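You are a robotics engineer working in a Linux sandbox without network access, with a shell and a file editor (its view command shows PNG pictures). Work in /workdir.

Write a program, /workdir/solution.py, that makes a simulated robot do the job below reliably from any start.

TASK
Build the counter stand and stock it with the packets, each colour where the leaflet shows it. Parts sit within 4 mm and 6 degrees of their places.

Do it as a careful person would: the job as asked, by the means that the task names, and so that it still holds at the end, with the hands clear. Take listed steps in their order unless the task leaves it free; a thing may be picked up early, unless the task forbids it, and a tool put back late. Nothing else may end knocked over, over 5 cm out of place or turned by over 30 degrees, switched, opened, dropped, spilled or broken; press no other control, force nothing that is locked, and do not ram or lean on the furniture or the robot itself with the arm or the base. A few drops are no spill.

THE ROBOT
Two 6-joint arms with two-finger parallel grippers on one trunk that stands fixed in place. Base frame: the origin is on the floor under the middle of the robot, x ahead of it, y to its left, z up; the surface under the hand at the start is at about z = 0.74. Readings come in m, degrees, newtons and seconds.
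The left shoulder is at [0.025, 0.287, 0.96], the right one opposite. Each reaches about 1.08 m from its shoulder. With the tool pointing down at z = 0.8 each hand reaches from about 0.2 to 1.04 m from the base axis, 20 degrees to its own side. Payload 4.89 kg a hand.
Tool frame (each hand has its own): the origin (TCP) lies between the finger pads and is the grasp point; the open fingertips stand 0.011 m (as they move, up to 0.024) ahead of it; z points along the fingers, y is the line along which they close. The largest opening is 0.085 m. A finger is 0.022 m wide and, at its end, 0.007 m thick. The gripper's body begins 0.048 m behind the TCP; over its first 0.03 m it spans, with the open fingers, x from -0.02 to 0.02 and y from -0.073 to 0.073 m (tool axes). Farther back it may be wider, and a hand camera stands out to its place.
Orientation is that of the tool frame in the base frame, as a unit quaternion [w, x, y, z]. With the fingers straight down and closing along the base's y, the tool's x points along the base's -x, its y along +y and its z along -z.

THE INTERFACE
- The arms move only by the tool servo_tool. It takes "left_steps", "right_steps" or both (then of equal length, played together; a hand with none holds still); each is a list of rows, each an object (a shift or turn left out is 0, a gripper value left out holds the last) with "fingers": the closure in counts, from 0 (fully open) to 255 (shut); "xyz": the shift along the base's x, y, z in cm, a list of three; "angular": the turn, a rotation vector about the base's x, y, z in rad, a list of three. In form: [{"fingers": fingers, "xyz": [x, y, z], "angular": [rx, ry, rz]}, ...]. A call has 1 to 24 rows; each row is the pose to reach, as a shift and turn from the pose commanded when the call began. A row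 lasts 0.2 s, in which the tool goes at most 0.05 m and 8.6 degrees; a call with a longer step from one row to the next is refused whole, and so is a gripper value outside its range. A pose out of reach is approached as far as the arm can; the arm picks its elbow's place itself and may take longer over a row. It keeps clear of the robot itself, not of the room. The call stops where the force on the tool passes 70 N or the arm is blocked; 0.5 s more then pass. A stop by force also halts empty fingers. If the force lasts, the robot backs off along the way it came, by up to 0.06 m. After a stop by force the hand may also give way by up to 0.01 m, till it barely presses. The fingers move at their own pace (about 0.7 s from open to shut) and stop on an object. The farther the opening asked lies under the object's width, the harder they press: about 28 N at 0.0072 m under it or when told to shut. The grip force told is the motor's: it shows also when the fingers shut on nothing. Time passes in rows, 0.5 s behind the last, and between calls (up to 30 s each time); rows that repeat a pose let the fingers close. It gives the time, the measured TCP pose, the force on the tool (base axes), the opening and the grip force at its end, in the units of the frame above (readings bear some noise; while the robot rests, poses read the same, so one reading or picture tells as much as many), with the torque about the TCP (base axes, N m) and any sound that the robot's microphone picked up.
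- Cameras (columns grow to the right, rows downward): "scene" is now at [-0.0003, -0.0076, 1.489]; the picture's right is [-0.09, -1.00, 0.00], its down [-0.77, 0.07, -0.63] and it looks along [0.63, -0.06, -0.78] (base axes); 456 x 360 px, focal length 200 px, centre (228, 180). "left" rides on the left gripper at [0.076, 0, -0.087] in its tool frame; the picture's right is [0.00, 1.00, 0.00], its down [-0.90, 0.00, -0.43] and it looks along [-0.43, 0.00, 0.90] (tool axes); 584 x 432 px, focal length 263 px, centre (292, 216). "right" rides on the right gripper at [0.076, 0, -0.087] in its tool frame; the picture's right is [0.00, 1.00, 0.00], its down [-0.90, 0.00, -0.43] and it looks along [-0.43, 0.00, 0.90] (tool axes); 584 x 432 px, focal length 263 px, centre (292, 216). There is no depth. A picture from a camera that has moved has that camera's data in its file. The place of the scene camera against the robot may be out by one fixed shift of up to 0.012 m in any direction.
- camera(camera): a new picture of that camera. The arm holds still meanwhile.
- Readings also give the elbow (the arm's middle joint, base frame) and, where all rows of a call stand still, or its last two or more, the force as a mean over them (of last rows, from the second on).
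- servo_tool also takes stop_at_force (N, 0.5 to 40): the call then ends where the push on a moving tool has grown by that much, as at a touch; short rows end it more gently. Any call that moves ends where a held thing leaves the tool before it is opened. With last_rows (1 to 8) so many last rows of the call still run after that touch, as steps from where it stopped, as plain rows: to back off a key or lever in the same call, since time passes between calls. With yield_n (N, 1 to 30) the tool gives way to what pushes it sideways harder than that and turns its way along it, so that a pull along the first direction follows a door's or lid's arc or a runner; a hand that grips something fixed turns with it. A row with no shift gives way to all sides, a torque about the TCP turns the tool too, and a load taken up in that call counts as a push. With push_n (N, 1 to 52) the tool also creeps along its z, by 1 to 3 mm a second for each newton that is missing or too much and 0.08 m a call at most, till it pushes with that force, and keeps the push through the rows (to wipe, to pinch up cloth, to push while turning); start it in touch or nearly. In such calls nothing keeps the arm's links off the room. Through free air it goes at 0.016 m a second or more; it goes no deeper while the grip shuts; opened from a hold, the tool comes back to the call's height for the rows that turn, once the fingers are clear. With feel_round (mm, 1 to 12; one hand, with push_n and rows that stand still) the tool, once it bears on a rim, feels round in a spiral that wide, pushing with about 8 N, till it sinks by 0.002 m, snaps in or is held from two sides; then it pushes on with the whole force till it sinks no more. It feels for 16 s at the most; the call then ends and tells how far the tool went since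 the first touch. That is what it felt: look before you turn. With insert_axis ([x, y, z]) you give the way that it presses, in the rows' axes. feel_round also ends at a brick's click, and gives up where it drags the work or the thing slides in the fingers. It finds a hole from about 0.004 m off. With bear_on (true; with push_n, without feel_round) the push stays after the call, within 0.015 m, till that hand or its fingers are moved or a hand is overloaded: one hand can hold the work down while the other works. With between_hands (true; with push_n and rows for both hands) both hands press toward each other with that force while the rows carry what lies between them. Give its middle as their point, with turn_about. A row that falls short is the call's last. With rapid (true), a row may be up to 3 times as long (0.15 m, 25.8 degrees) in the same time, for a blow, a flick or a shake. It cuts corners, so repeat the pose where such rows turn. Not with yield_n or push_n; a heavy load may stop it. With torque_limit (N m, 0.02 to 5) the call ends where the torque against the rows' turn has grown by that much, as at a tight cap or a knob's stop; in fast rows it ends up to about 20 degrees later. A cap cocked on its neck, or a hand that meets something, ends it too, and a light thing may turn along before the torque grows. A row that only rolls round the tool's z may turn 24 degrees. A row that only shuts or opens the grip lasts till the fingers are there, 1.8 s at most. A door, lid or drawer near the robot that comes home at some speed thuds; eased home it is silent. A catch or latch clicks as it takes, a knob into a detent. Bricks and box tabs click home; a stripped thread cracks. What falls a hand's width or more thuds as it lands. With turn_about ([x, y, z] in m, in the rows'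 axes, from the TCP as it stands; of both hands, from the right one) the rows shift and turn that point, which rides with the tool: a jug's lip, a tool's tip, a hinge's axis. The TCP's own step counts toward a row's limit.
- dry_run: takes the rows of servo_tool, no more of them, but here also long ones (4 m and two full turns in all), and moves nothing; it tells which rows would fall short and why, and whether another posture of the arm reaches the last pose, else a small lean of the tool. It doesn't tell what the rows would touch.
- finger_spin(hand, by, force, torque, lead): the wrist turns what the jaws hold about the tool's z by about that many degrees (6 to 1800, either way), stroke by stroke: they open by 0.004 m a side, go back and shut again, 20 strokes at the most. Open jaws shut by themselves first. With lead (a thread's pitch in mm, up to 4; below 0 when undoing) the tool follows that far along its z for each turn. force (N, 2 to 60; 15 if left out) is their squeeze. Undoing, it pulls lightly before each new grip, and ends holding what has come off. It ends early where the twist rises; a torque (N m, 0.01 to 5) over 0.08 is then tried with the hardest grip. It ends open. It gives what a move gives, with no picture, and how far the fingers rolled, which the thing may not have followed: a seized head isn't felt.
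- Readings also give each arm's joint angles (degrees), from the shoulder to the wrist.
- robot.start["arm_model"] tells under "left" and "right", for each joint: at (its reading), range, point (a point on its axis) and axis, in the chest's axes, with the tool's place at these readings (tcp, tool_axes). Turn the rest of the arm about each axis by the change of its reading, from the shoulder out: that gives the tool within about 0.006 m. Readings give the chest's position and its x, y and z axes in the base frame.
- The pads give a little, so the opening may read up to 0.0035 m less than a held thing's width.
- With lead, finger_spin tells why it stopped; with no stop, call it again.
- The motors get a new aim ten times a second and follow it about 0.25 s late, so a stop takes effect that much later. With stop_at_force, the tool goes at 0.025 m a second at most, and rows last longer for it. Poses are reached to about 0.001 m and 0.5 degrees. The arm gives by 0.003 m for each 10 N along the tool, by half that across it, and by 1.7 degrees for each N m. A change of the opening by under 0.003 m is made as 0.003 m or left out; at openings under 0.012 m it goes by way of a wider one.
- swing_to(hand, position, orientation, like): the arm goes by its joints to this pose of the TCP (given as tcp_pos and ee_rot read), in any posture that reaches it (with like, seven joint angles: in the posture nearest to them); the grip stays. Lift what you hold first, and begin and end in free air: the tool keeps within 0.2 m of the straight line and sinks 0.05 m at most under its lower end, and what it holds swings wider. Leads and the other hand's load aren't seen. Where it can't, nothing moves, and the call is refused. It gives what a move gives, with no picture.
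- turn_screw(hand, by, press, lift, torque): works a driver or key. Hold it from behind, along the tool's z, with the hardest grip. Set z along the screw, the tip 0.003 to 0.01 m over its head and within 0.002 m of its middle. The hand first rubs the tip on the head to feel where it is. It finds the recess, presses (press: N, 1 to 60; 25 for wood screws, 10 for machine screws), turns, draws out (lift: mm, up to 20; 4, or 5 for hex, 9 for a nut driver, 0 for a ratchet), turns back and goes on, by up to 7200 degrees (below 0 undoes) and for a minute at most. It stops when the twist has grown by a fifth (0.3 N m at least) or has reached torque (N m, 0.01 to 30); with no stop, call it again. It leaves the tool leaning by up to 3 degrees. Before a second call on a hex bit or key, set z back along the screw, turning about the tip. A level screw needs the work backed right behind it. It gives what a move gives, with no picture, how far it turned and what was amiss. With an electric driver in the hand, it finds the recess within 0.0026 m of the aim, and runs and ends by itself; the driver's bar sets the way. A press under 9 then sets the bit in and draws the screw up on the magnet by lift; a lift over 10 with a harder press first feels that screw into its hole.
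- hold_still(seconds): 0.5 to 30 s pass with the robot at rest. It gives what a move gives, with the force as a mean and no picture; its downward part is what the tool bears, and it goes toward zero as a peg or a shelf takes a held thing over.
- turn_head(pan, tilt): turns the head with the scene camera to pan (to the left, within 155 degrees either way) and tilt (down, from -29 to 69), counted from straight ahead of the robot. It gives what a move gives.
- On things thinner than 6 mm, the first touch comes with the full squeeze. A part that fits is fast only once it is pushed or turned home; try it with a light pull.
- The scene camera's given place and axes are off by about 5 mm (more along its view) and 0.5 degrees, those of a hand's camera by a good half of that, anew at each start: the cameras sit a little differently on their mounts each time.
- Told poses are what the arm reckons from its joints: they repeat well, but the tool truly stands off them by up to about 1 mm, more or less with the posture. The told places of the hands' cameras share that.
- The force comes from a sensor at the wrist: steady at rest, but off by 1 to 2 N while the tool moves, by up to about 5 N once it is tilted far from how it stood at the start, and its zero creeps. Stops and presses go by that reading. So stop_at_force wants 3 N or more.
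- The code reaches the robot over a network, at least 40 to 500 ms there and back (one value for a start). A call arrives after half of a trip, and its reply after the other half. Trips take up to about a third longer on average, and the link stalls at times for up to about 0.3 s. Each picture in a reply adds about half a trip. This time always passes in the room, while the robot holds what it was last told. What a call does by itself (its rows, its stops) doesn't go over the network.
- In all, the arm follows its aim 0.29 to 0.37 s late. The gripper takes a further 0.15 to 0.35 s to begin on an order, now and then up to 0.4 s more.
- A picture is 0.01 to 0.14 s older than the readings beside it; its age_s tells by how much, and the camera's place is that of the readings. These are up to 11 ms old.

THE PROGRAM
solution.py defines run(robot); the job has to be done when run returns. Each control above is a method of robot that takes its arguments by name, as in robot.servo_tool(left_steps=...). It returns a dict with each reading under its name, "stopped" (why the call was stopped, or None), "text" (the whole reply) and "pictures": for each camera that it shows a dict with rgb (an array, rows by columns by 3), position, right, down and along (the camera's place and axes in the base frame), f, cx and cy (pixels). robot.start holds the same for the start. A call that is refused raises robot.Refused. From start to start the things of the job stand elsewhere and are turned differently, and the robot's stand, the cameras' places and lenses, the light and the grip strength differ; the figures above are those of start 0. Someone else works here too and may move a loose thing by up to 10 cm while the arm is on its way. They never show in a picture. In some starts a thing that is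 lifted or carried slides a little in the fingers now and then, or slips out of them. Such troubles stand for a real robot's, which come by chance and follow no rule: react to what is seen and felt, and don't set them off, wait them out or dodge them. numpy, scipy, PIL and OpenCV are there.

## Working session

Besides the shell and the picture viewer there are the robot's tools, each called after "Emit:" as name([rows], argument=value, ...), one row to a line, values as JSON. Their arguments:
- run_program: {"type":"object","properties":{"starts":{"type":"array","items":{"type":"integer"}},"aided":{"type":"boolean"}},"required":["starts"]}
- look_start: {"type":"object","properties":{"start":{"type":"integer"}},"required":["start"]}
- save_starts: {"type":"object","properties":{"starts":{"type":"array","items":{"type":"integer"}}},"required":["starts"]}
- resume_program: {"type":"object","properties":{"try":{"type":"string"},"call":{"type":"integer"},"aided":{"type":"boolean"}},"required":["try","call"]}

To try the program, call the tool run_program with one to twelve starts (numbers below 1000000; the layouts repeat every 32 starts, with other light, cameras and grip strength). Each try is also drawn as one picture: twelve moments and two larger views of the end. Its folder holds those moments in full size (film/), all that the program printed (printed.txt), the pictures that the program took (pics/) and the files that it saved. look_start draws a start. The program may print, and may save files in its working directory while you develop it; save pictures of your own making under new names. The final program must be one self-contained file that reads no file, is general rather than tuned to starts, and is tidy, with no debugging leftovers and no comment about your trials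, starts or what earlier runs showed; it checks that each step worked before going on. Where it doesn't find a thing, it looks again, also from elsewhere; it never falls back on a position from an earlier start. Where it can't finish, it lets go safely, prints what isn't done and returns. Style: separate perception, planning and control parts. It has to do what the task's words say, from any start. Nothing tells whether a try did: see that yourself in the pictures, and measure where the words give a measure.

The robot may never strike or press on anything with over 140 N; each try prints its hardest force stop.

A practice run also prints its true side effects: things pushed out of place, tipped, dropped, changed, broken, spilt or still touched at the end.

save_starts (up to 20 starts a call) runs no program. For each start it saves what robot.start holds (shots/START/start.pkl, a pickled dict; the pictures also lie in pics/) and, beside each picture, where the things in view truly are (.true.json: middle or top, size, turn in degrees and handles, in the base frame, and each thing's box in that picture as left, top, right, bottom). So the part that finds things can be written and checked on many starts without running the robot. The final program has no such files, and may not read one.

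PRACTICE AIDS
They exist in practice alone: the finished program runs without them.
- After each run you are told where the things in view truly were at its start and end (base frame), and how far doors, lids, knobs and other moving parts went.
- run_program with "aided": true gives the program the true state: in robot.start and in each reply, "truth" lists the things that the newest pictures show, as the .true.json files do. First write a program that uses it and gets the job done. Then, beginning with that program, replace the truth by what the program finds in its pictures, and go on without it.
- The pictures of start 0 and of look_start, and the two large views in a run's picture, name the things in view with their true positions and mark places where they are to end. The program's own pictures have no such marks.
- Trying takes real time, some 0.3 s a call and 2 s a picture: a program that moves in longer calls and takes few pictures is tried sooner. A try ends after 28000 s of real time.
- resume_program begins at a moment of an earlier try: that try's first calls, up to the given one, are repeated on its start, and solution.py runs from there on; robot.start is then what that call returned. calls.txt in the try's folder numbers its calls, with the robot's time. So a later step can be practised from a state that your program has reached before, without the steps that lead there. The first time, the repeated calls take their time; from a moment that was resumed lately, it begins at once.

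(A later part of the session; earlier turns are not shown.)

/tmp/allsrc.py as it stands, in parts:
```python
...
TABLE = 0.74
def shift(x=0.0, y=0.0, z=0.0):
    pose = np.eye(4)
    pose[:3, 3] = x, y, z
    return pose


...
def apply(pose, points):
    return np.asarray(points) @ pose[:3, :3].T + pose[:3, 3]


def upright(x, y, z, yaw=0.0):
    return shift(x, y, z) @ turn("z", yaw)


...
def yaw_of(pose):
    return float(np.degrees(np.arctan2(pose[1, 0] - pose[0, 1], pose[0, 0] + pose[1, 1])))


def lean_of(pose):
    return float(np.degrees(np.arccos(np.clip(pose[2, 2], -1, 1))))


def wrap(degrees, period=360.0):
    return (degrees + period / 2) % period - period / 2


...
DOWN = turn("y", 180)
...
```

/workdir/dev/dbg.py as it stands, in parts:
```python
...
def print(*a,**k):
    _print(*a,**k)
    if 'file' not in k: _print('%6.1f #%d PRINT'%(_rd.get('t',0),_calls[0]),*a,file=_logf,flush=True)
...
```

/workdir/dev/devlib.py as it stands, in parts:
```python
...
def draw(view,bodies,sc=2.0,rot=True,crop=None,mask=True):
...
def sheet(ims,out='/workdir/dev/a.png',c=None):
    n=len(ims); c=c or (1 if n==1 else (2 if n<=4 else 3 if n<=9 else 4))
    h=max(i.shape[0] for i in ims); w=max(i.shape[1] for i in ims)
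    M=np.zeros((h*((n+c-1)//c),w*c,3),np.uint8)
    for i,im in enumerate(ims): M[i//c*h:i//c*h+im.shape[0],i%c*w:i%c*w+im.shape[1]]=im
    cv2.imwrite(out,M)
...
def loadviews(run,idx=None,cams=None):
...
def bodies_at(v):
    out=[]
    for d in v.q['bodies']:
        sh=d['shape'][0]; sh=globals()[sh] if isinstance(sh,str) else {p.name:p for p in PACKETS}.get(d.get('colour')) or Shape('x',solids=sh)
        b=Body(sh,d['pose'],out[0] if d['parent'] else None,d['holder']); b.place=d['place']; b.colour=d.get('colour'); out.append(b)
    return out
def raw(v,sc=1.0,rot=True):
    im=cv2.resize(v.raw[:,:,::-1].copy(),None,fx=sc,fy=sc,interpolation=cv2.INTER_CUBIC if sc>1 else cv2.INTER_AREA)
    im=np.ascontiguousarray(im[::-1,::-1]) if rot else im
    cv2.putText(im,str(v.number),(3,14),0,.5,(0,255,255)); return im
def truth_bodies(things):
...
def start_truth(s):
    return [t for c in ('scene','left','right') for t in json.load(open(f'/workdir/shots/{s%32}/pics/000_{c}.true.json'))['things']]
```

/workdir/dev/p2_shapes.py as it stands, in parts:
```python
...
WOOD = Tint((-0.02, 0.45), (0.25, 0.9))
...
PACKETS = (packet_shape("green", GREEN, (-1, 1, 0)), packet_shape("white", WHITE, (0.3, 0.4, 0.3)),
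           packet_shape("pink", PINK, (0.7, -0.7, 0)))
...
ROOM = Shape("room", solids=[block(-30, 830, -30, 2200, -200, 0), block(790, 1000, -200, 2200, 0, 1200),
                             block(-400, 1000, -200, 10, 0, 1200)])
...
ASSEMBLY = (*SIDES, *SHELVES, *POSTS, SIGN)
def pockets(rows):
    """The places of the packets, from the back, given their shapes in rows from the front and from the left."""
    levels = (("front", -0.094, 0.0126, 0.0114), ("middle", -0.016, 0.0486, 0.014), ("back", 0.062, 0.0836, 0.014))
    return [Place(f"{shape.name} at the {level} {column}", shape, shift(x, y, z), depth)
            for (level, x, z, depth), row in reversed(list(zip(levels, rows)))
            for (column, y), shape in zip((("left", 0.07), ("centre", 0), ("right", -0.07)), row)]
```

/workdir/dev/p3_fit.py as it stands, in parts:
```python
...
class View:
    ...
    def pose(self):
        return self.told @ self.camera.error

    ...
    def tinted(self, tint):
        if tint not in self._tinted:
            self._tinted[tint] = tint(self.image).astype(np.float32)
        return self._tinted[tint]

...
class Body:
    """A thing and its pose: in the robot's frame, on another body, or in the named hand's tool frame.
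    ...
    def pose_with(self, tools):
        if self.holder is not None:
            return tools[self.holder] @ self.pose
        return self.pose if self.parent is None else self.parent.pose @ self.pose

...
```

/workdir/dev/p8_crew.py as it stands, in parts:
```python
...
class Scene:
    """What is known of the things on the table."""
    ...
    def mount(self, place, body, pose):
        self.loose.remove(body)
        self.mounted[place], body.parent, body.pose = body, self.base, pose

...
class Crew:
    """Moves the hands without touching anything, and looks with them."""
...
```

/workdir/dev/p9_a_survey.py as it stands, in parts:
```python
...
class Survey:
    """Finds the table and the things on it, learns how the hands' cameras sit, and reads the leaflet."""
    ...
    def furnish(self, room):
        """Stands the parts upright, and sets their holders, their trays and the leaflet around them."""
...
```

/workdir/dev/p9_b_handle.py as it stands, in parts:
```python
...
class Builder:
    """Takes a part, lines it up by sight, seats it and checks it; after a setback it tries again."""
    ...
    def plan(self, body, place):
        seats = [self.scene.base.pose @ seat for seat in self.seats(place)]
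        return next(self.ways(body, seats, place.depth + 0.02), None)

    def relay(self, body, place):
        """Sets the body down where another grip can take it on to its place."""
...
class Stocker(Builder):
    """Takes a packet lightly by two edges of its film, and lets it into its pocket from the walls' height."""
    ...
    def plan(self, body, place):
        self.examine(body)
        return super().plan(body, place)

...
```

```bash
cd /workdir/dev; cat > t5.py <<'E'
exec(open('/workdir/dev/devlib.py').read())
class FakeRobot:
    def __init__(s,n): s.start=pickle.load(open(f'/workdir/shots/{n}/start.pkl','rb'))
def world(s):
    T=truth_bodies(start_truth(s)); scene=Scene(); crew=Crew(FakeRobot(s),scene); sv=Survey(crew)
    h=T['header'][0]; scene.corner=h.pose[:2,3]+[-.575,-.312]; scene.base=T['base'][0]
    for k in ('shelf','side','header','post'): scene.loose+=sorted(T[k],key=lambda b:b.pose[1,3])
    sv.furnish(Body(ROOM,shift(*scene.corner,TABLE)))
    for t in T['packet']:
        b=Body(PACKETS[0],upright(*t['centre'][:2],t['centre'][2]-.009,wrap(t['yaw']+90,90))); b.t=t; scene.loose.append(b)
    return scene,crew,sv
def desc(m):
    t=m.grasp.tool; return '%s h%.0f t%.0f c%.0f'%('L' if m.arm.shoulder[1]>0 else 'R',yaw_of(t@DOWN),lean_of(t@DOWN),m.grasp.cost)
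if __name__=='__main__':
  for s in map(int,sys.argv[1:]):
    scene,crew,sv=world(s); B=Builder(crew,sv); t0=time.time(); o=''
    for place in ASSEMBLY:
        body=[b for b in scene.loose if b.shape is place.shape][0]
        m=B.plan(body,place)
        if m is None:
            o+=' NO '+place.name
            B.take=lambda b,m:print('take',desc(m)); B.set_down=lambda r:print('down',r[0][:3,3],yaw_of(r[0]))
            B.relay(body,place)
        scene.mount(place,body,place.pose)
    t1=time.time()
    S=Stocker(crew,sv); S.examine=lambda b:None
    P=pockets([[PACKETS[0]]*3]*3)
    for b,place in zip([b for b in scene.loose],P):
        m=S.plan(b,place); o+=' | '+(desc(m) if m else 'NONE %s %s'%(place.name,b.t))
    print(s,'%.1f %.1f'%(t1-t0,time.time()-t1),o,flush=True)
E
(python3 t5.py $(seq 0 15) > /tmp/o1 2>&1 &  python3 t5.py $(seq 16 31) > /tmp/o2 2>&1; wait); cat /tmp/o1 /tmp/o2 | cut -c1-330
```

```text
0 1.3 2.9  | R h0 t0 c0 | R h0 t0 c24 | L h0 t12 c12 | R h0 t0 c24 | R h0 t0 c0 | R h0 t0 c0 | R h0 t0 c24 | R h0 t0 c24
1 1.2 2.9  | R h0 t0 c0 | R h0 t0 c24 | R h0 t0 c0 | R h0 t0 c24 | R h0 t0 c0 | R h0 t0 c0 | R h0 t0 c24 | R h0 t0 c24
2 1.0 3.0  | R h0 t0 c0 | R h0 t0 c24 | R h0 t0 c18 | R h0 t0 c24 | R h0 t0 c0 | R h0 t0 c0 | R h0 t0 c24 | R h0 t0 c24
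3 0.8 2.8  | R h0 t12 c30 | R h0 t0 c24 | R h0 t0 c18 | R h0 t0 c24 | R h0 t0 c0 | R h0 t0 c0 | R h0 t0 c24 | R h0 t0 c24
4 1.3 3.5  | R h0 t0 c24 | R h0 t0 c24 | L h0 t0 c0 | R h0 t0 c24 | R h0 t0 c18 | R h0 t0 c0 | R h0 t0 c24 | R h0 t0 c24
5 1.4 3.5  | L h0 t12 c12 | R h0 t12 c36 | R h0 t0 c0 | R h0 t0 c24 | L h0 t0 c18 | R h0 t0 c0 | R h0 t0 c24 | L h0 t0 c24
6 0.8 2.7  | R h0 t0 c0 | R h0 t0 c24 | R h0 t0 c0 | R h0 t12 c12 | R h0 t0 c24 | R h0 t0 c0 | R h0 t12 c12 | R h0 t0 c24
7 1.2 3.5  | L h0 t0 c0 | R h0 t0 c24 | R h0 t0 c0 | R h0 t0 c24 | R h0 t12 c56 | R h0 t0 c0 | R h0 t0 c24 | R h0 t0 c24
take R h90 t15 c15
down [0.52 0.03 0.74] 0.0
8 0.8 2.5  NO header | L h0 t0 c0 | R h0 t12 c36 | R h0 t12 c12 | R h0 t12 c30 | R h-90 t12 c72 | R h0 t0 c0 | R h0 t0 c24 | R h0 t0 c24
9 0.7 2.5  | R h0 t0 c24 | R h0 t0 c24 | R h0 t0 c0 | R h0 t0 c24 | R h0 t0 c0 | R h0 t0 c0 | R h0 t0 c24 | R h0 t0 c24
Traceback (most recent call last):
  File "/workdir/dev/t5.py", line 18, in <module>
    body=[b for b in scene.loose if b.shape is place.shape][0]
         ~~~~~~~~~~~~~~~~~~~~~~~~~~~~~~~~~~~~~~~~~~~~~~~~~~^^^
IndexError: list index out of range
16 1.5 2.8  | R h0 t0 c18 | R h0 t0 c24 | R h0 t12 c12 | R h0 t0 c0 | R h0 t0 c0 | R h0 t12 c12 | R h0 t0 c24 | R h0 t0 c0
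Traceback (most recent call last):
  File "/workdir/dev/t5.py", line 18, in <module>
    body=[b for b in scene.loose if b.shape is place.shape][0]
         ~~~~~~~~~~~~~~~~~~~~~~~~~~~~~~~~~~~~~~~~~~~~~~~~~~^^^
IndexError: list index out of range
```

Emit:
run_program(starts=[64,65,66,67,68,69,70,71,72,73], aided=true)

```text
start 64: the program ran to its end; ended at 52 s after 26 calls; force stops 0; side effects: none; picture: runs/014_start64/film.png
truly, at the start (base frame, m): stand base middle [0.655, -0.115, 0.761], turned -90.0 degrees; stepped side middle [0.629, 0.339, 0.791], turned -93.0 degrees; pocket shelf middle [0.682, 0.211, 0.751], turned -3.0 degrees; sign post middle [0.779, 0.33, 0.81], turned -93.0 degrees; stepped side middle [0.627, 0.299, 0.791], turned -93.0 degrees; pocket shelf middle [0.676, 0.108, 0.751], turned -3.0 degrees; sign post middle [0.777, 0.29, 0.81], turned -93.0 degrees; header sign middle [0.805, -0.415, 0.774], turned -90.0 degrees; shop packet middle [0.566, -0.396, 0.753], turned -75.0 degrees; shop packet middle [0.729, -0.329, 0.753], turned -90.0 degrees; shop packet middle [0.386, -0.392, 0.749], turned -100.0 degrees; shop packet middle [0.647, -0.499, 0.753], turned -95.0 degrees; shop packet middle [0.479, -0.327, 0.749], turned -1.0 degrees; shop packet middle [0.647, -0.414, 0.753], turned -85.0 degrees; shop packet middle [0.729, -0.499, 0.753], turned -95.0 degrees; shop packet middle [0.647, -0.329, 0.753], turned -90.0 degrees
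truly, at the end (base frame, m): stand base middle [0.655, -0.115, 0.761], turned -90.0 degrees; stepped side middle [0.629, 0.339, 0.791], turned -93.0 degrees; pocket shelf middle [0.682, 0.211, 0.751], turned -3.0 degrees; sign post middle [0.779, 0.33, 0.81], turned -93.0 degrees; stepped side middle [0.627, 0.299, 0.791], turned -93.0 degrees; pocket shelf middle [0.676, 0.108, 0.751], turned -3.0 degrees; sign post middle [0.777, 0.29, 0.81], turned -93.0 degrees; header sign middle [0.805, -0.415, 0.774], turned -90.0 degrees; shop packet middle [0.566, -0.396, 0.753], turned -75.0 degrees; shop packet middle [0.729, -0.329, 0.753], turned -90.0 degrees; shop packet middle [0.386, -0.392, 0.749], turned -100.0 degrees; shop packet middle [0.647, -0.499, 0.753], turned -95.0 degrees; shop packet middle [0.479, -0.327, 0.749], turned -1.0 degrees; shop packet middle [0.647, -0.414, 0.753], turned -85.0 degrees; shop packet middle [0.729, -0.499, 0.753], turned -95.0 degrees; shop packet middle [0.647, -0.329, 0.753], turned -90.0 degrees
Stopped: the pictures of the base don't agree.
Not done: ['right side', 'left side', 'lower shelf', 'upper shelf', 'right post', 'left post', 'header']

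start 65: the program ran to its end; ended at 482 s after 297 calls; force stops 0; side effects: shop packet is still touched; picture: runs/014_start65/film.png
truly, at the start (base frame, m): stand base middle [0.663, -0.065, 0.761], turned -88.0 degrees; stepped side middle [0.613, 0.382, 0.791], turned -89.0 degrees; pocket shelf middle [0.674, 0.259, 0.751], turned 1.0 degrees; sign post middle [0.763, 0.384, 0.81], turned -89.0 degrees; stepped side middle [0.613, 0.342, 0.791], turned -89.0 degrees; pocket shelf middle [0.675, 0.156, 0.751], turned 1.0 degrees; sign post middle [0.763, 0.344, 0.81], turned -89.0 degrees; header sign middle [0.805, -0.365, 0.774], turned -90.0 degrees; shop packet middle [0.486, -0.47, 0.749], turned -180.0 degrees; shop packet middle [0.729, -0.279, 0.753], turned -90.0 degrees; shop packet middle [0.565, -0.364, 0.753], turned -85.0 degrees; shop packet middle [0.647, -0.449, 0.753], turned -95.0 degrees; shop packet middle [0.481, -0.379, 0.75], turned 25.0 degrees; shop packet middle [0.647, -0.364, 0.753], turned -85.0 degrees; shop packet middle [0.729, -0.449, 0.753], turned -95.0 degrees; shop packet middle [0.647, -0.279, 0.753], turned -90.0 degrees
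truly, at the end (base frame, m): stand base middle [0.663, -0.065, 0.761], turned -88.0 degrees; stepped side middle [0.682, 0.053, 0.79], turned -88.0 degrees; pocket shelf middle [0.724, -0.063, 0.831], turned -88.0 degrees; sign post middle [0.78, 0.024, 0.82], turned -87.0 degrees; stepped side middle [0.689, -0.181, 0.79], turned -88.0 degrees; pocket shelf middle [0.647, -0.066, 0.796], turned -88.0 degrees; header sign middle [0.782, -0.061, 0.899], turned -88.0 degrees; shop packet middle [0.485, -0.47, 0.749], turned 180.0 degrees; shop packet middle [0.728, -0.279, 0.753], turned -90.0 degrees; shop packet middle [0.564, -0.365, 0.753], turned -85.0 degrees; shop packet middle [0.647, -0.449, 0.753], turned -95.0 degrees; shop packet middle [0.48, -0.379, 0.75], turned 25.0 degrees; shop packet middle [0.646, -0.364, 0.753], turned -85.0 degrees; shop packet middle [0.439, -0.42, 1.026], turned -90.0 degrees; shop packet middle [0.646, -0.279, 0.753], turned -90.0 degrees; shop packet middle [0.72, 0.011, 0.837], turned -88.0 degrees
lower shelf: the fingers met something at the shelf
lower shelf: the fingers met something at the shelf
lower shelf: the fingers met something at the shelf
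lower shelf: the fingers met something at the shelf
green packet at the back left: it does not sit right
green packet at the back left: it met something above its pocket
green packet at the back left: it met something above its pocket
green packet at the back left: it met something above its pocket
green packet at the back left: it met something above its pocket
green packet at the back left: it met something above its pocket
green packet at the back left: it met something above its pocket
Stopped: the green packet at the back left could not be put in its place.
Not done: ['right side', 'green packet at the back left', 'white packet at the back centre', 'green packet at the back right', 'white packet at the middle left', 'pink packet at the middle centre', 'white packet at the middle right', 'pink packet at the front left', 'green packet at the front centre', 'pink packet at the front right']

start 66: the program ran to its end; ended at 561 s after 280 calls; force stops 0; side effects: shop packet is still touched; picture: runs/014_start66/film.png
truly, at the start (base frame, m): stand base middle [0.717, -0.114, 0.761], turned -95.0 degrees; stepped side middle [0.671, 0.34, 0.791], turned -92.0 degrees; pocket shelf middle [0.727, 0.214, 0.751], turned -2.0 degrees; sign post middle [0.821, 0.335, 0.81], turned -92.0 degrees; stepped side middle [0.67, 0.3, 0.791], turned -92.0 degrees; pocket shelf middle [0.723, 0.111, 0.751], turned -2.0 degrees; sign post middle [0.819, 0.295, 0.81], turned -92.0 degrees; header sign middle [0.855, -0.415, 0.774], turned -90.0 degrees; shop packet middle [0.469, -0.331, 0.749], turned 105.0 degrees; shop packet middle [0.779, -0.33, 0.753], turned -90.0 degrees; shop packet middle [0.611, -0.327, 0.753], turned -28.0 degrees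; shop packet middle [0.697, -0.5, 0.753], turned -95.0 degrees; shop packet middle [0.489, -0.517, 0.749], turned -32.0 degrees; shop packet middle [0.697, -0.415, 0.753], turned -85.0 degrees; shop packet middle [0.779, -0.5, 0.753], turned -95.0 degrees; shop packet middle [0.697, -0.33, 0.753], turned -90.0 degrees
truly, at the end (base frame, m): stand base middle [0.717, -0.114, 0.761], turned -95.0 degrees; stepped side middle [0.75, 0.0, 0.79], turned -95.0 degrees; pocket shelf middle [0.779, -0.119, 0.831], turned -95.0 degrees; sign post middle [0.843, -0.04, 0.82], turned -97.0 degrees; stepped side middle [0.73, -0.233, 0.79], turned -95.0 degrees; pocket shelf middle [0.702, -0.112, 0.796], turned 85.0 degrees; header sign middle [0.835, -0.124, 0.899], turned -95.0 degrees; shop packet middle [0.469, -0.331, 0.749], turned 105.0 degrees; shop packet middle [0.784, -0.048, 0.837], turned -93.0 degrees; shop packet middle [0.611, -0.327, 0.753], turned -28.0 degrees; shop packet middle [0.697, -0.5, 0.753], turned -95.0 degrees; shop packet middle [0.489, -0.517, 0.749], turned -32.0 degrees; shop packet middle [0.697, -0.415, 0.753], turned -85.0 degrees; shop packet middle [0.779, -0.5, 0.753], turned -95.0 degrees; shop packet middle [0.697, -0.33, 0.753], turned -90.0 degrees; shop packet middle [0.442, -0.49, 1.026], turned -90.0 degrees
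green packet at the back left: it does not sit right
green packet at the back left: it met something above its pocket
green packet at the back left: it met something above its pocket
green packet at the back left: it met something above its pocket
green packet at the back left: it met something above its pocket
green packet at the back left: it met something above its pocket
green packet at the back left: it met something above its pocket
Stopped: the green packet at the back left could not be put in its place.
Not done: ['right side', 'green packet at the back left', 'white packet at the back centre', 'green packet at the back right', 'white packet at the middle left', 'pink packet at the middle centre', 'white packet at the middle right', 'pink packet at the front left', 'green packet at the front centre', 'pink packet at the front right']

start 67: the program ran to its end; ended at 456 s after 229 calls; force stops 0; side effects: none; picture: runs/014_start67/film.png
truly, at the start (base frame, m): stand base middle [0.755, -0.015, 0.761], turned -90.0 degrees; stepped side middle [0.722, 0.429, 0.791], turned -92.0 degrees; pocket shelf middle [0.778, 0.304, 0.751], turned -2.0 degrees; sign post middle [0.872, 0.425, 0.81], turned -92.0 degrees; stepped side middle [0.721, 0.389, 0.791], turned -92.0 degrees; pocket shelf middle [0.775, 0.201, 0.751], turned -2.0 degrees; sign post middle [0.871, 0.385, 0.81], turned -92.0 degrees; header sign middle [0.905, -0.315, 0.774], turned -90.0 degrees; shop packet middle [0.665, -0.4, 0.753], turned -95.0 degrees; shop packet middle [0.829, -0.23, 0.753], turned -90.0 degrees; shop packet middle [0.583, -0.238, 0.751], turned 134.0 degrees; shop packet middle [0.747, -0.4, 0.753], turned -95.0 degrees; shop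 packet middle [0.541, -0.384, 0.749], turned 122.0 degrees; shop packet middle [0.747, -0.315, 0.753], turned -85.0 degrees; shop packet middle [0.829, -0.4, 0.753], turned -95.0 degrees; shop packet middle [0.747, -0.23, 0.753], turned -90.0 degrees
truly, at the end (base frame, m): stand base middle [0.755, -0.015, 0.761], turned -90.0 degrees; stepped side middle [0.744, 0.312, 0.762], turned -84.0 degrees; pocket shelf middle [0.779, 0.298, 0.751], turned 0.0 degrees; sign post middle [0.872, 0.424, 0.81], turned -92.0 degrees; stepped side middle [0.778, -0.132, 0.79], turned -90.0 degrees; pocket shelf middle [0.775, 0.2, 0.751], turned -2.0 degrees; sign post middle [0.871, 0.384, 0.81], turned -92.0 degrees; header sign middle [0.905, -0.315, 0.774], turned -90.0 degrees; shop packet middle [0.665, -0.4, 0.753], turned -95.0 degrees; shop packet middle [0.829, -0.23, 0.753], turned -90.0 degrees; shop packet middle [0.583, -0.238, 0.751], turned 134.0 degrees; shop packet middle [0.747, -0.4, 0.753], turned -95.0 degrees; shop packet middle [0.541, -0.384, 0.749], turned 122.0 degrees; shop packet middle [0.747, -0.315, 0.753], turned -85.0 degrees; shop packet middle [0.829, -0.4, 0.753], turned -95.0 degrees; shop packet middle [0.747, -0.23, 0.753], turned -90.0 degrees
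left side: the side slipped out of the left hand
left side: the side was not found
left side: the side was not found
left side: the side was not found
left side: the side was not found
left side: the side was not found
left side: the side was not found
Stopped: the left side could not be put in its place.
Not done: ['left side', 'lower shelf', 'upper shelf', 'right post', 'left post', 'header']

start 68: the program ran to its end; ended at 497 s after 272 calls; force stops 0; side effects: shop packet is still touched; picture: runs/014_start68/film.png
truly, at the start (base frame, m): stand base middle [0.616, -0.065, 0.761], turned -88.0 degrees; stepped side middle [0.572, 0.387, 0.791], turned -93.0 degrees; pocket shelf middle [0.627, 0.261, 0.751], turned -3.0 degrees; sign post middle [0.722, 0.381, 0.81], turned -93.0 degrees; stepped side middle [0.57, 0.347, 0.791], turned -93.0 degrees; pocket shelf middle [0.622, 0.158, 0.751], turned -3.0 degrees; sign post middle [0.72, 0.341, 0.81], turned -93.0 degrees; header sign middle [0.755, -0.365, 0.774], turned -90.0 degrees; shop packet middle [0.515, -0.449, 0.753], turned -95.0 degrees; shop packet middle [0.679, -0.279, 0.753], turned -90.0 degrees; shop packet middle [0.406, -0.286, 0.749], turned -21.0 degrees; shop packet middle [0.597, -0.449, 0.753], turned -95.0 degrees; shop packet middle [0.499, -0.351, 0.753], turned 58.0 degrees; shop packet middle [0.597, -0.364, 0.753], turned -85.0 degrees; shop packet middle [0.679, -0.449, 0.753], turned -95.0 degrees; shop packet middle [0.597, -0.279, 0.753], turned -90.0 degrees
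truly, at the end (base frame, m): stand base middle [0.616, -0.065, 0.761], turned -88.0 degrees; stepped side middle [0.634, 0.052, 0.79], turned -88.0 degrees; pocket shelf middle [0.677, -0.063, 0.831], turned -88.0 degrees; sign post middle [0.732, 0.025, 0.82], turned -90.0 degrees; stepped side middle [0.643, -0.182, 0.79], turned -88.0 degrees; pocket shelf middle [0.599, -0.066, 0.796], turned -88.0 degrees; header sign middle [0.736, -0.06, 0.899], turned -88.0 degrees; shop packet middle [0.515, -0.449, 0.753], turned -95.0 degrees; shop packet middle [0.679, -0.279, 0.753], turned -90.0 degrees; shop packet middle [0.406, -0.286, 0.749], turned -21.0 degrees; shop packet middle [0.597, -0.449, 0.753], turned -95.0 degrees; shop packet middle [0.499, -0.351, 0.753], turned 58.0 degrees; shop packet middle [0.597, -0.364, 0.753], turned -85.0 degrees; shop packet middle [0.675, 0.009, 0.837], turned -88.0 degrees; shop packet middle [0.597, -0.279, 0.753], turned -90.0 degrees; shop packet middle [0.439, -0.435, 1.026], turned -90.0 degrees
green packet at the back left: it does not sit right
green packet at the back left: it met something above its pocket
green packet at the back left: it met something above its pocket
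green packet at the back left: it met something above its pocket
green packet at the back left: it met something above its pocket
green packet at the back left: it met something above its pocket
green packet at the back left: it met something above its pocket
Stopped: the green packet at the back left could not be put in its place.
Not done: ['right side', 'green packet at the back left', 'white packet at the back centre', 'green packet at the back right', 'white packet at the middle left', 'pink packet at the middle centre', 'white packet at the middle right', 'pink packet at the front left', 'green packet at the front centre', 'pink packet at the front right']

start 69: the program ran to its end; ended at 445 s after 276 calls; force stops 0; side effects: shop packet is still touched; picture: runs/014_start69/film.png
truly, at the start (base frame, m): stand base middle [0.612, -0.025, 0.761], turned -92.0 degrees; stepped side middle [0.56, 0.437, 0.791], turned -90.0 degrees; pocket shelf middle [0.62, 0.313, 0.751], turned 0.0 degrees; sign post middle [0.71, 0.437, 0.81], turned -90.0 degrees; stepped side middle [0.56, 0.397, 0.791], turned -90.0 degrees; pocket shelf middle [0.62, 0.21, 0.751], turned 0.0 degrees; sign post middle [0.71, 0.397, 0.81], turned -90.0 degrees; header sign middle [0.755, -0.315, 0.774], turned -90.0 degrees; shop packet middle [0.362, -0.438, 0.749], turned 83.0 degrees; shop packet middle [0.679, -0.23, 0.753], turned -90.0 degrees; shop packet middle [0.519, -0.376, 0.753], turned -86.0 degrees; shop packet middle [0.597, -0.4, 0.753], turned -95.0 degrees; shop packet middle [0.432, -0.255, 0.75], turned 139.0 degrees; shop packet middle [0.597, -0.315, 0.753], turned -85.0 degrees; shop packet middle [0.679, -0.4, 0.753], turned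 -95.0 degrees; shop packet middle [0.597, -0.23, 0.753], turned -90.0 degrees
truly, at the end (base frame, m): stand base middle [0.611, -0.025, 0.761], turned -92.0 degrees; stepped side middle [0.638, 0.091, 0.79], turned -92.0 degrees; pocket shelf middle [0.673, -0.027, 0.831], turned -92.0 degrees; sign post middle [0.734, 0.056, 0.82], turned -92.0 degrees; stepped side middle [0.63, -0.143, 0.79], turned -92.0 degrees; pocket shelf middle [0.595, -0.025, 0.796], turned 88.0 degrees; header sign middle [0.73, -0.029, 0.899], turned -92.0 degrees; shop packet middle [0.362, -0.438, 0.749], turned 83.0 degrees; shop packet middle [0.679, -0.23, 0.753], turned -90.0 degrees; shop packet middle [0.519, -0.376, 0.753], turned -86.0 degrees; shop packet middle [0.597, -0.4, 0.753], turned -95.0 degrees; shop packet middle [0.432, -0.255, 0.75], turned 139.0 degrees; shop packet middle [0.597, -0.315, 0.753], turned -85.0 degrees; shop packet middle [0.674, 0.047, 0.837], turned -92.0 degrees; shop packet middle [0.597, -0.23, 0.753], turned -90.0 degrees; shop packet middle [0.439, -0.406, 1.026], turned -90.0 degrees
green packet at the back left: it does not sit right
green packet at the back left: it met something above its pocket
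green packet at the back left: it met something above its pocket
green packet at the back left: it met something above its pocket
green packet at the back left: it met something above its pocket
green packet at the back left: it met something above its pocket
green packet at the back left: it met something above its pocket
Stopped: the green packet at the back left could not be put in its place.
Not done: ['right side', 'green packet at the back left', 'white packet at the back centre', 'green packet at the back right', 'white packet at the middle left', 'pink packet at the middle centre', 'white packet at the middle right', 'pink packet at the front left', 'green packet at the front centre', 'pink packet at the front right']

start 70: the program ran to its end; ended at 523 s after 328 calls; force stops 0; side effects: stand post is still touched; picture: runs/014_start70/film.png
truly, at the start (base frame, m): stand base middle [0.755, -0.165, 0.761], turned -90.0 degrees; stepped side middle [0.743, 0.289, 0.791], turned -94.0 degrees; pocket shelf middle [0.794, 0.16, 0.751], turned -4.0 degrees; sign post middle [0.893, 0.277, 0.81], turned -94.0 degrees; stepped side middle [0.74, 0.249, 0.791], turned -94.0 degrees; pocket shelf middle [0.786, 0.058, 0.751], turned -4.0 degrees; sign post middle [0.89, 0.237, 0.81], turned -94.0 degrees; header sign middle [0.905, -0.465, 0.774], turned -90.0 degrees; shop packet middle [0.551, -0.512, 0.749], turned -97.0 degrees; shop packet middle [0.829, -0.38, 0.753], turned -90.0 degrees; shop packet middle [0.584, -0.378, 0.75], turned 15.0 degrees; shop packet middle [0.747, -0.55, 0.753], turned -95.0 degrees; shop packet middle [0.665, -0.38, 0.753], turned -90.0 degrees; shop packet middle [0.747, -0.465, 0.753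], turned -85.0 degrees; shop packet middle [0.829, -0.55, 0.753], turned -95.0 degrees; shop packet middle [0.747, -0.38, 0.753], turned -90.0 degrees
truly, at the end (base frame, m): stand base middle [0.755, -0.165, 0.761], turned -90.0 degrees; stepped side middle [0.777, -0.048, 0.79], turned -90.0 degrees; pocket shelf middle [0.816, -0.165, 0.831], turned 90.0 degrees; sign post middle [0.893, 0.277, 0.81], turned -94.0 degrees; stepped side middle [0.778, -0.282, 0.79], turned -90.0 degrees; pocket shelf middle [0.738, -0.164, 0.796], turned -90.0 degrees; sign post middle [0.416, -0.52, 1.011], turned -113.0 degrees; header sign middle [0.905, -0.465, 0.774], turned -90.0 degrees; shop packet middle [0.551, -0.512, 0.749], turned -97.0 degrees; shop packet middle [0.829, -0.38, 0.753], turned -90.0 degrees; shop packet middle [0.584, -0.378, 0.75], turned 15.0 degrees; shop packet middle [0.747, -0.55, 0.753], turned -95.0 degrees; shop packet middle [0.665, -0.38, 0.753], turned -90.0 degrees; shop packet middle [0.747, -0.465, 0.753], turned -85.0 degrees; shop packet middle [0.829, -0.55, 0.753], turned -95.0 degrees; shop packet middle [0.747, -0.38, 0.753], turned -90.0 degrees
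upper shelf: it missed its seat
upper shelf: the right hand fell short by 16 mm
right post: it missed its seat
right post: it missed its seat
right post: it missed its seat
right post: it missed its seat
right post: it missed its seat
right post: it missed its seat
right post: it missed its seat
Stopped: the right post could not be put in its place.
Not done: ['left side', 'right post', 'left post', 'header']

start 71: the program ran to its end; ended at 395 s after 205 calls; force stops 0; side effects: none; picture: runs/014_start71/film.png
truly, at the start (base frame, m): stand base middle [0.655, -0.065, 0.761], turned -90.0 degrees; stepped side middle [0.622, 0.394, 0.791], turned -91.0 degrees; pocket shelf middle [0.68, 0.269, 0.751], turned -1.0 degrees; sign post middle [0.772, 0.391, 0.81], turned -91.0 degrees; stepped side middle [0.621, 0.354, 0.791], turned -91.0 degrees; pocket shelf middle [0.678, 0.166, 0.751], turned -1.0 degrees; sign post middle [0.771, 0.351, 0.81], turned -91.0 degrees; header sign middle [0.805, -0.365, 0.774], turned -90.0 degrees; shop packet middle [0.424, -0.396, 0.749], turned -81.0 degrees; shop packet middle [0.729, -0.279, 0.753], turned -90.0 degrees; shop packet middle [0.431, -0.311, 0.749], turned -9.0 degrees; shop packet middle [0.647, -0.449, 0.753], turned -95.0 degrees; shop packet middle [0.555, -0.276, 0.753], turned -16.0 degrees; shop packet middle [0.647, -0.364, 0.753], turned -85.0 degrees; shop packet middle [0.729, -0.449, 0.753], turned -95.0 degrees; shop packet middle [0.647, -0.279, 0.753], turned -90.0 degrees
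truly, at the end (base frame, m): stand base middle [0.655, -0.065, 0.761], turned -90.0 degrees; stepped side middle [0.622, 0.394, 0.791], turned -91.0 degrees; pocket shelf middle [0.68, 0.269, 0.751], turned -1.0 degrees; sign post middle [0.772, 0.391, 0.81], turned -91.0 degrees; stepped side middle [0.67, -0.181, 0.763], turned 175.0 degrees; pocket shelf middle [0.678, 0.166, 0.751], turned -1.0 degrees; sign post middle [0.771, 0.351, 0.81], turned -91.0 degrees; header sign middle [0.805, -0.365, 0.774], turned -90.0 degrees; shop packet middle [0.424, -0.396, 0.749], turned -81.0 degrees; shop packet middle [0.729, -0.279, 0.753], turned -90.0 degrees; shop packet middle [0.431, -0.311, 0.749], turned -9.0 degrees; shop packet middle [0.647, -0.449, 0.753], turned -95.0 degrees; shop packet middle [0.555, -0.276, 0.753], turned -16.0 degrees; shop packet middle [0.647, -0.364, 0.753], turned -85.0 degrees; shop packet middle [0.729, -0.449, 0.753], turned -95.0 degrees; shop packet middle [0.647, -0.279, 0.753], turned -90.0 degrees
right side: the side slipped out of the left hand
right side: the side was not found
right side: the side was not found
right side: the side was not found
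right side: the side was not found
right side: the side was not found
right side: the side was not found
Stopped: the right side could not be put in its place.
Not done: ['right side', 'left side', 'lower shelf', 'upper shelf', 'right post', 'left post', 'header']

start 72: the program ran to its end; ended at 495 s after 286 calls; force stops 0; side effects: shop packet is still touched; picture: runs/014_start72/film.png
truly, at the start (base frame, m): stand base middle [0.805, 0.048, 0.761], turned -90.0 degrees; stepped side middle [0.76, 0.487, 0.791], turned -90.0 degrees; pocket shelf middle [0.82, 0.363, 0.751], turned 0.0 degrees; stepped side middle [0.76, 0.447, 0.791], turned -90.0 degrees; pocket shelf middle [0.842, 0.256, 0.751], turned 2.0 degrees; sign post middle [0.91, 0.447, 0.81], turned -90.0 degrees; header sign middle [0.955, -0.265, 0.774], turned -90.0 degrees; shop packet middle [0.509, -0.215, 0.749], turned -142.0 degrees; shop packet middle [0.879, -0.18, 0.753], turned -90.0 degrees; shop packet middle [0.712, -0.284, 0.753], turned -97.0 degrees; shop packet middle [0.797, -0.35, 0.753], turned -95.0 degrees; shop packet middle [0.674, -0.429, 0.75], turned -178.0 degrees; shop packet middle [0.797, -0.265, 0.753], turned -85.0 degrees; shop packet middle [0.879, -0.35, 0.753], turned -95.0 degrees; shop packet middle [0.797, -0.18, 0.753], turned -90.0 degrees; shop packet middle [0.879, -0.265, 0.753], turned -85.0 degrees
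truly, at the end (base frame, m): stand base middle [0.805, 0.047, 0.761], turned -90.0 degrees; stepped side middle [0.829, 0.164, 0.79], turned -90.0 degrees; pocket shelf middle [0.867, 0.047, 0.831], turned -91.0 degrees; sign post middle [0.925, 0.131, 0.82], turned -91.0 degrees; stepped side middle [0.827, -0.071, 0.79], turned -90.0 degrees; pocket shelf middle [0.789, 0.047, 0.796], turned 90.0 degrees; sign post middle [0.925, -0.039, 0.82], turned -91.0 degrees; header sign middle [0.924, 0.046, 0.899], turned -90.0 degrees; shop packet middle [0.509, -0.215, 0.749], turned -142.0 degrees; shop packet middle [0.866, 0.12, 0.837], turned -90.0 degrees; shop packet middle [0.712, -0.284, 0.753], turned -97.0 degrees; shop packet middle [0.797, -0.35, 0.753], turned -95.0 degrees; shop packet middle [0.674, -0.429, 0.75], turned -178.0 degrees; shop packet middle [0.797, -0.265, 0.753], turned -85.0 degrees; shop packet middle [0.879, -0.35, 0.753], turned -95.0 degrees; shop packet middle [0.797, -0.18, 0.753], turned -90.0 degrees
green packet at the back left: it does not sit right
green packet at the back left: it met something above its pocket
green packet at the back left: it met something above its pocket
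green packet at the back left: it met something above its pocket
green packet at the back left: it met something above its pocket
green packet at the back left: it met something above its pocket
green packet at the back left: it met something above its pocket
Stopped: the green packet at the back left could not be put in its place.
Not done: ['right post', 'green packet at the back left', 'white packet at the back centre', 'green packet at the back right', 'white packet at the middle left', 'pink packet at the middle centre', 'white packet at the middle right', 'pink packet at the front left', 'green packet at the front centre', 'pink packet at the front right']

start 73: the program ran to its end; ended at 422 s after 203 calls; force stops 0; side effects: stand header is still touched; picture: runs/014_start73/film.png
truly, at the start (base frame, m): stand base middle [0.768, -0.216, 0.761], turned -94.0 degrees; stepped side middle [0.71, 0.237, 0.791], turned -90.0 degrees; pocket shelf middle [0.77, 0.113, 0.751], turned 0.0 degrees; sign post middle [0.86, 0.237, 0.81], turned -90.0 degrees; stepped side middle [0.71, 0.197, 0.791], turned -90.0 degrees; pocket shelf middle [0.77, 0.01, 0.751], turned 0.0 degrees; sign post middle [0.86, 0.197, 0.81], turned -90.0 degrees; header sign middle [0.905, -0.515, 0.774], turned -90.0 degrees; shop packet middle [0.665, -0.6, 0.753], turned -95.0 degrees; shop packet middle [0.829, -0.43, 0.753], turned -90.0 degrees; shop packet middle [0.665, -0.485, 0.753], turned 4.0 degrees; shop packet middle [0.747, -0.6, 0.753], turned -95.0 degrees; shop packet middle [0.553, -0.458, 0.749], turned 163.0 degrees; shop packet middle [0.751, -0.525, 0.753], turned -1.0 degrees; shop packet middle [0.829, -0.6, 0.753], turned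 -95.0 degrees; shop packet middle [0.747, -0.43, 0.753], turned -90.0 degrees
truly, at the end (base frame, m): stand base middle [0.768, -0.215, 0.761], turned -94.0 degrees; stepped side middle [0.799, -0.101, 0.79], turned -94.0 degrees; pocket shelf middle [0.83, -0.22, 0.831], turned 86.0 degrees; sign post middle [0.893, -0.139, 0.82], turned -94.0 degrees; stepped side middle [0.783, -0.334, 0.79], turned -94.0 degrees; pocket shelf middle [0.752, -0.215, 0.796], turned 86.0 degrees; sign post middle [0.882, -0.308, 0.82], turned -94.0 degrees; header sign middle [0.441, -0.52, 1.02], turned 0.0 degrees; shop packet middle [0.665, -0.6, 0.753], turned -95.0 degrees; shop packet middle [0.665, -0.485, 0.753], turned 4.0 degrees; shop packet middle [0.553, -0.458, 0.749], turned 163.0 degrees; shop packet middle [0.751, -0.525, 0.753], turned -1.0 degrees; shop packet middle [0.829, -0.6, 0.753], turned -95.0 degrees; shop packet middle [0.747, -0.43, 0.753], turned -90.0 degrees; folded t-shirt middle [0.772, 0.675, 0.771], turned -89.0 degrees
lower shelf: the fingers met something at the shelf
header: the header slipped out of the right hand
header: the left hand fell short by 7 mm
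header: the right hand fell short by 5 mm
header: the right hand fell short by 11 mm
header: the right hand fell short by 14 mm
header: the right hand fell short by 20 mm
header: the right hand fell short by 20 mm
Stopped: the header could not be put in its place.
Not done: ['header']
```

```bash
cd /workdir/runs; grep -E "fit|base|find" 014_start64/log.txt | cut -c1-220; echo; grep -A12 "LEAVE green" 014_start68/log.txt | grep -E "packet  |fit" | cut -c1-200 | head -4; echo; grep -B7 -m2 "!! take" 014_start65/log.txt | cut -c1-230;  grep -B5 -m1 "!! take" 014_start73/log.txt | cut -c1-230; echo;  grep -A2 SQUEEZE.green 014_start*/log.txt | grep -o "start.*log\|w [0-9.]* g.*" | grep "^w" | tr '\n' ';'
```

```text
  12.4 #10 FIND base  
  12.4 #10    find base [0, 1, 2, 3, 4] 1.3s [('(654.2 -114.6 741.2 yaw -179.8 lean 0.4)', np.float64(0.3), 0.98)]
  45.3 #24    fit [0, 1, 2, 3, 4, 5, 6, 7, 8, 9, 10] 0.2s ('left', array([-0.38, -1.4 ,  4.69, -0.27,  0.38,  0.03])) ('right', array([-1.34,  1.1 ,  1.07,  0.15, -0.14,  0.07]))
  45.3 #24        base  (655.6 -115.0 743.3 yaw -179.8 lean 0.3) by [-1.37  0.33  2.05  0.16 -0.1  -0.08] seen 7942 m 0.29
  45.3 #24   !! calibrate Setback("the pictures of the base don't agree")
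  45.3 #24   !! carry_out Setback("the pictures of the base don't agree")
  45.3 #24 PRINT Stopped: the pictures of the base don't agree.

 383.2 #198    fit [61, 62] 0.3s
 383.2 #198        green packet  (62.4 70.8 87.7 yaw -0.0 lean 0.0) by [ 0.43  0.77  4.09  0.    0.   -0.  ] seen 82 m 1.00

 125.0 #67   R 10 f 177  (641.2 154.7 800.7 yaw 90.6 lean 0.4) d [ 0.12 -0.22 -0.9 ] F [-0.5 -0.3  0.5] w 26.0 g 0.2
 125.0 #68    view 23 right
 125.0 #68 CONFIRM shelf 
 125.0 #68    fit [23] 0.0s
 125.0 #68        shelf  (675.8 155.4 741.6 yaw 90.6 lean 0.3) by [ 0.07  0.26 -2.07 -0.17 -0.19 -0.04] seen 513 m 0.90
 126.1 #69   R 2 f None  (641.2 154.7 800.9 yaw 90.6 lean 0.3) d [ 0.47 -0.22 -0.7 ] F [-0.6  0.1  0.7] w 26.0 g 0.2
 128.4 #70   R 8 f None {'stop_at_force': 5} (640.7 154.6 771.2 yaw 90.6 lean 0.3) d [-0.03 -0.32  0.77] F [-0.3  0.3  1.1] M [-0.03, -0.05, 0.03] w 26.0 g 0.0 stopped in row 8 (right hand): the force on the tool changed by as muc
 128.4 #70   !! take Setback('the fingers met something at the shelf')
--
 138.8 #73   L 17 f 177  (711.1 155.6 799.0 yaw -89.5 lean 0.3) d [ 0.37 -0.06 -1.04] F [-0.5  1.   0.4] w 24.8 g 0.0
 138.8 #74    view 24 left
 138.8 #74 CONFIRM shelf 
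 138.8 #74    fit [24] 0.0s
 138.8 #74        shelf  (675.1 155.4 740.9 yaw 90.5 lean 0.2) by [ 0.04  0.71 -0.7   0.06  0.35 -0.07] seen 511 m 0.94
 140.0 #75   L 2 f None  (709.9 156.2 799.5 yaw -89.5 lean 0.4) d [-0.15  0.37 -0.54] F [0.2 0.4 0.7] w 24.8 g 0.0
 142.3 #76   L 8 f None {'stop_at_force': 5} (709.9 155.9 771.4 yaw -89.5 lean 0.3) d [-0.15  0.07  1.5 ] F [-0.4  0.7  1.2] M [-0.09, -0.08, 0.03] w 24.8 g 0.0 stopped in row 8 (left hand): the force on the tool changed by as muc
 142.3 #76   !! take Setback('the fingers met something at the shelf')
 151.4 #73 CONFIRM shelf 
 151.4 #73    fit [25] 0.0s
 151.4 #73        shelf  (770.1 9.1 742.1 yaw 90.0 lean 0.3) by [-0.78  0.86 -1.62 -0.12 -0.29 -0.02] seen 508 m 0.90
 153.1 #74   R 2 f None  (735.3 9.2 800.8 yaw 90.2 lean 0.2) d [ 0.3   0.23 -0.8 ] F [ 0.   0.1 -0.3] w 25.5 g 0.1
 155.8 #75   R 8 f None {'stop_at_force': 5} (735.2 9.1 771.7 yaw 90.2 lean 0.2) d [0.2  0.13 0.79] F [ 0.  -0.1  0.3] M [0.0, -0.03, 0.02] w 25.5 g 0.0 stopped in row 8 (right hand): the force on the tool changed by as much as wa
 155.8 #75   !! take Setback('the fingers met something at the shelf')

w 57.2 g 15.5;w 57.2 g 15.9;w 57.2 g 16.1;w 57.2 g 15.9;w 57.2 g 16.1;w 57.2 g 16.4;w 57.2 g 14.8;w 57.2 g 14.7;w 57.2 g 16.7;w 57.2 g 17.5;w 57.2 g 17.2;w 57.2 g 17.4;w 57.2 g 16.0;w 57.2 g 16.0;w 57.2 g 16.1;w 57.2 g 15.7;w 57.1 g 11.7;w 57.1 g 11.6;w 57.1 g 11.7;w 57.1 g 11.7;
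```

```bash
cd /workdir/runs; awk '/FILL right post/{f=1} f' 014_start70/log.txt | grep -v "view\|base \|side \|shelf " | head -34 | cut -c1-190
```

```text
 259.6 #143 FILL right post
 259.6 #143 FETCH right post
 259.6 #143 PLAN post right post
 259.6 #143 TAKE post 
 259.6 #143 PARK left
 265.4 #144   L 22 f None  (438.9 559.5 1040.3 yaw 0.3 lean 0.5) d [-1.1 -0.5  0.3] F [ 0.6 -0.4  0.1] w 85.2 g 0.0
 268.8 #145   R 13 f 159  (879.6 235.4 931.1 yaw 30.2 lean 54.0) d [-0.08 -0.39  0.24] F [-0.6  0.7 -0.3] w 31.6 g 0.0
 268.8 #146 CONFIRM post 
 268.8 #146    fit [44] 0.0s
 268.8 #146        post  (884.8 235.5 743.8 yaw -0.0 lean 0.0) by [ 1.78 -2.22  0.11 -0.03  0.02 -0.  ] seen 38 m 0.97
 270.0 #147   R 2 f None  (881.2 233.1 931.2 yaw 30.2 lean 54.1) d [-0.3  -0.52  0.34] F [-0.7  0.8  0. ] w 31.6 g 0.1
 274.2 #148   R 18 f None {'stop_at_force': 5} (882.0 232.8 847.3 yaw 30.2 lean 54.0) d [ 0.5  -0.82  0.73] F [-0.3  0.6  0.5] M [-0.09, 0.0, -0.06] w 31.6 g 0.0
 274.2 #148 SQUEEZE post
 275.5 #149   R 1 f 255  (882.0 232.8 847.3 yaw 30.2 lean 54.0) d [ 0.5  -0.82  0.73] F [-0.5  0.5  0.4] w 12.0 g 24.7
 277.3 #150   R 6 f None  (882.0 232.8 887.0 yaw 30.2 lean 54.0) d [ 0.5  -0.82  0.43] F [-0.4  0.4 -0.1] w 12.0 g 25.1
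 277.3 #150 LINE_UP right post
 277.3 #150 MEASURE  
 277.3 #151    fit [45] 0.0s
 277.3 #151        post right (81.4 0.5 62.8 yaw 29.9 lean 53.6) by [-0.91  0.01 -0.    0.02 -0.44 -0.  ] seen 31 m 0.97
 281.1 #152   R 15 f None  (872.5 -252.0 905.0 yaw 30.0 lean 53.6) d [-0.39 -0.91  0.73] F [-0.6  1.4  0.5] w 12.0 g 24.9
 282.4 #153   R 3 f None  (872.6 -251.9 893.9 yaw 30.0 lean 53.6) d [-0.29 -0.81  0.63] F [-0.3  0.6  0.4] w 12.0 g 24.9
 286.3 #154   L 12 f 0  (654.1 188.6 998.1 yaw -38.1 lean 21.3) d [0.15 0.4  0.26] F [-0.8  0.1  0.1] w 85.2 g 0.1
 290.2 #155   L 12 f 0  (846.1 -146.2 959.6 yaw -74.6 lean 38.0) d [-0.26 -0.04 -0.32] F [-1.  -0.8  0.1] w 85.2 g 0.0
 290.2 #155 MEASURE  
 290.2 #157    fit [46, 47] 0.2s
 290.2 #157        post right (81.6 0.4 62.5 yaw 29.9 lean 52.9) by [-0.38 -0.29 -0.    0.3  -0.7   0.  ] seen 45 m 0.53
 291.8 #158   R 2 f None  (875.0 -250.3 894.1 yaw 30.2 lean 52.7) d [ 0.04 -0.24  0.51] F [-0.7  0.6  0.2] w 12.0 g 24.7
 291.8 #158 SET_IN right post
 294.1 #159   R 23 f None {'stop_at_force': 4} (874.7 -250.6 885.6 yaw 30.0 lean 52.8) d [-0.26 -0.54 32.01] F [-0.4  0.7  0.9] M [-0.06, -0.13, -0.07] w 12.0 g 24.7 stopped in row 9 (right 
 295.2 #160   R 2 f None  (876.2 -250.0 888.7 yaw 29.7 lean 52.6) d [0.24 0.06 0.1 ] F [-0.5  0.3 -0.3] w 12.0 g 25.0
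 297.0 #161   R 21 f None {'stop_at_force': 4} (875.9 -250.1 885.6 yaw 29.7 lean 52.7) d [-0.06 -0.04 32.01] F [-0.5  0.7  1.2] M [-0.1, -0.08, -0.1] w 12.0 g 24.9 stopped in row 6 (right ha
 298.2 #162   R 2 f None  (875.6 -249.4 888.6 yaw 30.2 lean 52.7) d [ 0.64 -0.34 -0.  ] F [-0.3  0.8 -0.1] w 12.0 g 24.9
 300.1 #163   R 21 f None {'stop_at_force': 4} (875.6 -249.5 885.7 yaw 30.2 lean 52.8) d [ 0.64 -0.44 32.11] F [-0.4  0.4  0.8] M [-0.04, -0.11, -0.05] w 12.0 g 24.6 stopped in row 6 (right 
 301.1 #164   R 2 f None  (874.2 -250.3 889.0 yaw 30.0 lean 52.4) d [ 0.24 -0.24  0.3 ] F [-0.8  0.7  0. ] w 12.0 g 25.0
```

```bash
cd /workdir; cat > /tmp/a.py <<'E'
exec(open('/workdir/dev/devlib.py').read())
V,c=loadviews('014:64',[1]); v=V[1]
t=(v.tinted(WOOD)*255).astype(np.uint8); ims=[np.vstack([raw(v,.55),cv2.resize(np.dstack([t]*3)[::-1,::-1].copy(),None,fx=.55,fy=.55)])]
V,c=loadviews('014:70',[46,47,48,49,50])
for i in (46,47,50):
    v=V[i]; B=bodies_at(v); b=[x for x in B if x.holder][0]
    ims.append(draw(v,B,2.2,crop=(apply(b.pose_with(v.tools),[0,0,0.05]),105)))
sheet(ims,c=4)
E
python3 /tmp/a.py;  awk '/FILL right post/{f=1} f' runs/014_start70/log.txt | grep "post right" | cut -c1-150 | head -12
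```

```text
 259.6 #143 PLAN post right post
 277.3 #151        post right (81.4 0.5 62.8 yaw 29.9 lean 53.6) by [-0.91  0.01 -0.    0.02 -0.44 -0.  ] seen 31 m 0.97
 290.2 #157        post right (81.6 0.4 62.5 yaw 29.9 lean 52.9) by [-0.38 -0.29 -0.    0.3  -0.7   0.  ] seen 45 m 0.53
 319.4 #177        post right (81.7 0.4 62.4 yaw 29.9 lean 52.8) by [-0.1  -0.01 -0.    0.03  0.01  0.  ] seen 25 m 0.96
 322.9 #182        post right (81.7 0.4 62.4 yaw 29.8 lean 52.5) by [ 0.03 -0.04 -0.    0.12 -0.31  0.  ] seen 45 m 0.58
 351.9 #202        post right (81.8 0.5 62.2 yaw 29.9 lean 52.6) by [-0.3   0.   -0.    0.02  0.14 -0.  ] seen 25 m 0.96
 355.4 #207        post right (82.2 0.6 61.8 yaw 29.9 lean 52.1) by [-0.46 -0.22  0.    0.25 -0.42  0.  ] seen 47 m 0.55
 384.0 #227        post right (82.0 0.4 62.0 yaw 29.8 lean 52.0) by [ 0.25 -0.02  0.    0.01 -0.16  0.  ] seen 25 m 0.96
 387.5 #232        post right (82.3 0.5 61.6 yaw 29.9 lean 51.6) by [-0.38 -0.16 -0.    0.2  -0.33  0.  ] seen 47 m 0.57
 416.7 #252        post right (82.3 0.5 61.6 yaw 29.9 lean 51.6) by [-0.04 -0.01 -0.    0.02 -0.03 -0.  ] seen 26 m 0.96
 420.2 #257        post right (82.6 0.5 61.3 yaw 29.8 lean 51.0) by [-0.4  -0.21 -0.    0.26 -0.5   0.  ] seen 47 m 0.57
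 448.4 #277        post right (82.6 0.5 61.3 yaw 29.8 lean 51.0) by [ 0.01 -0.01 -0.    0.01 -0.03 -0.  ] seen 26 m 0.88
```

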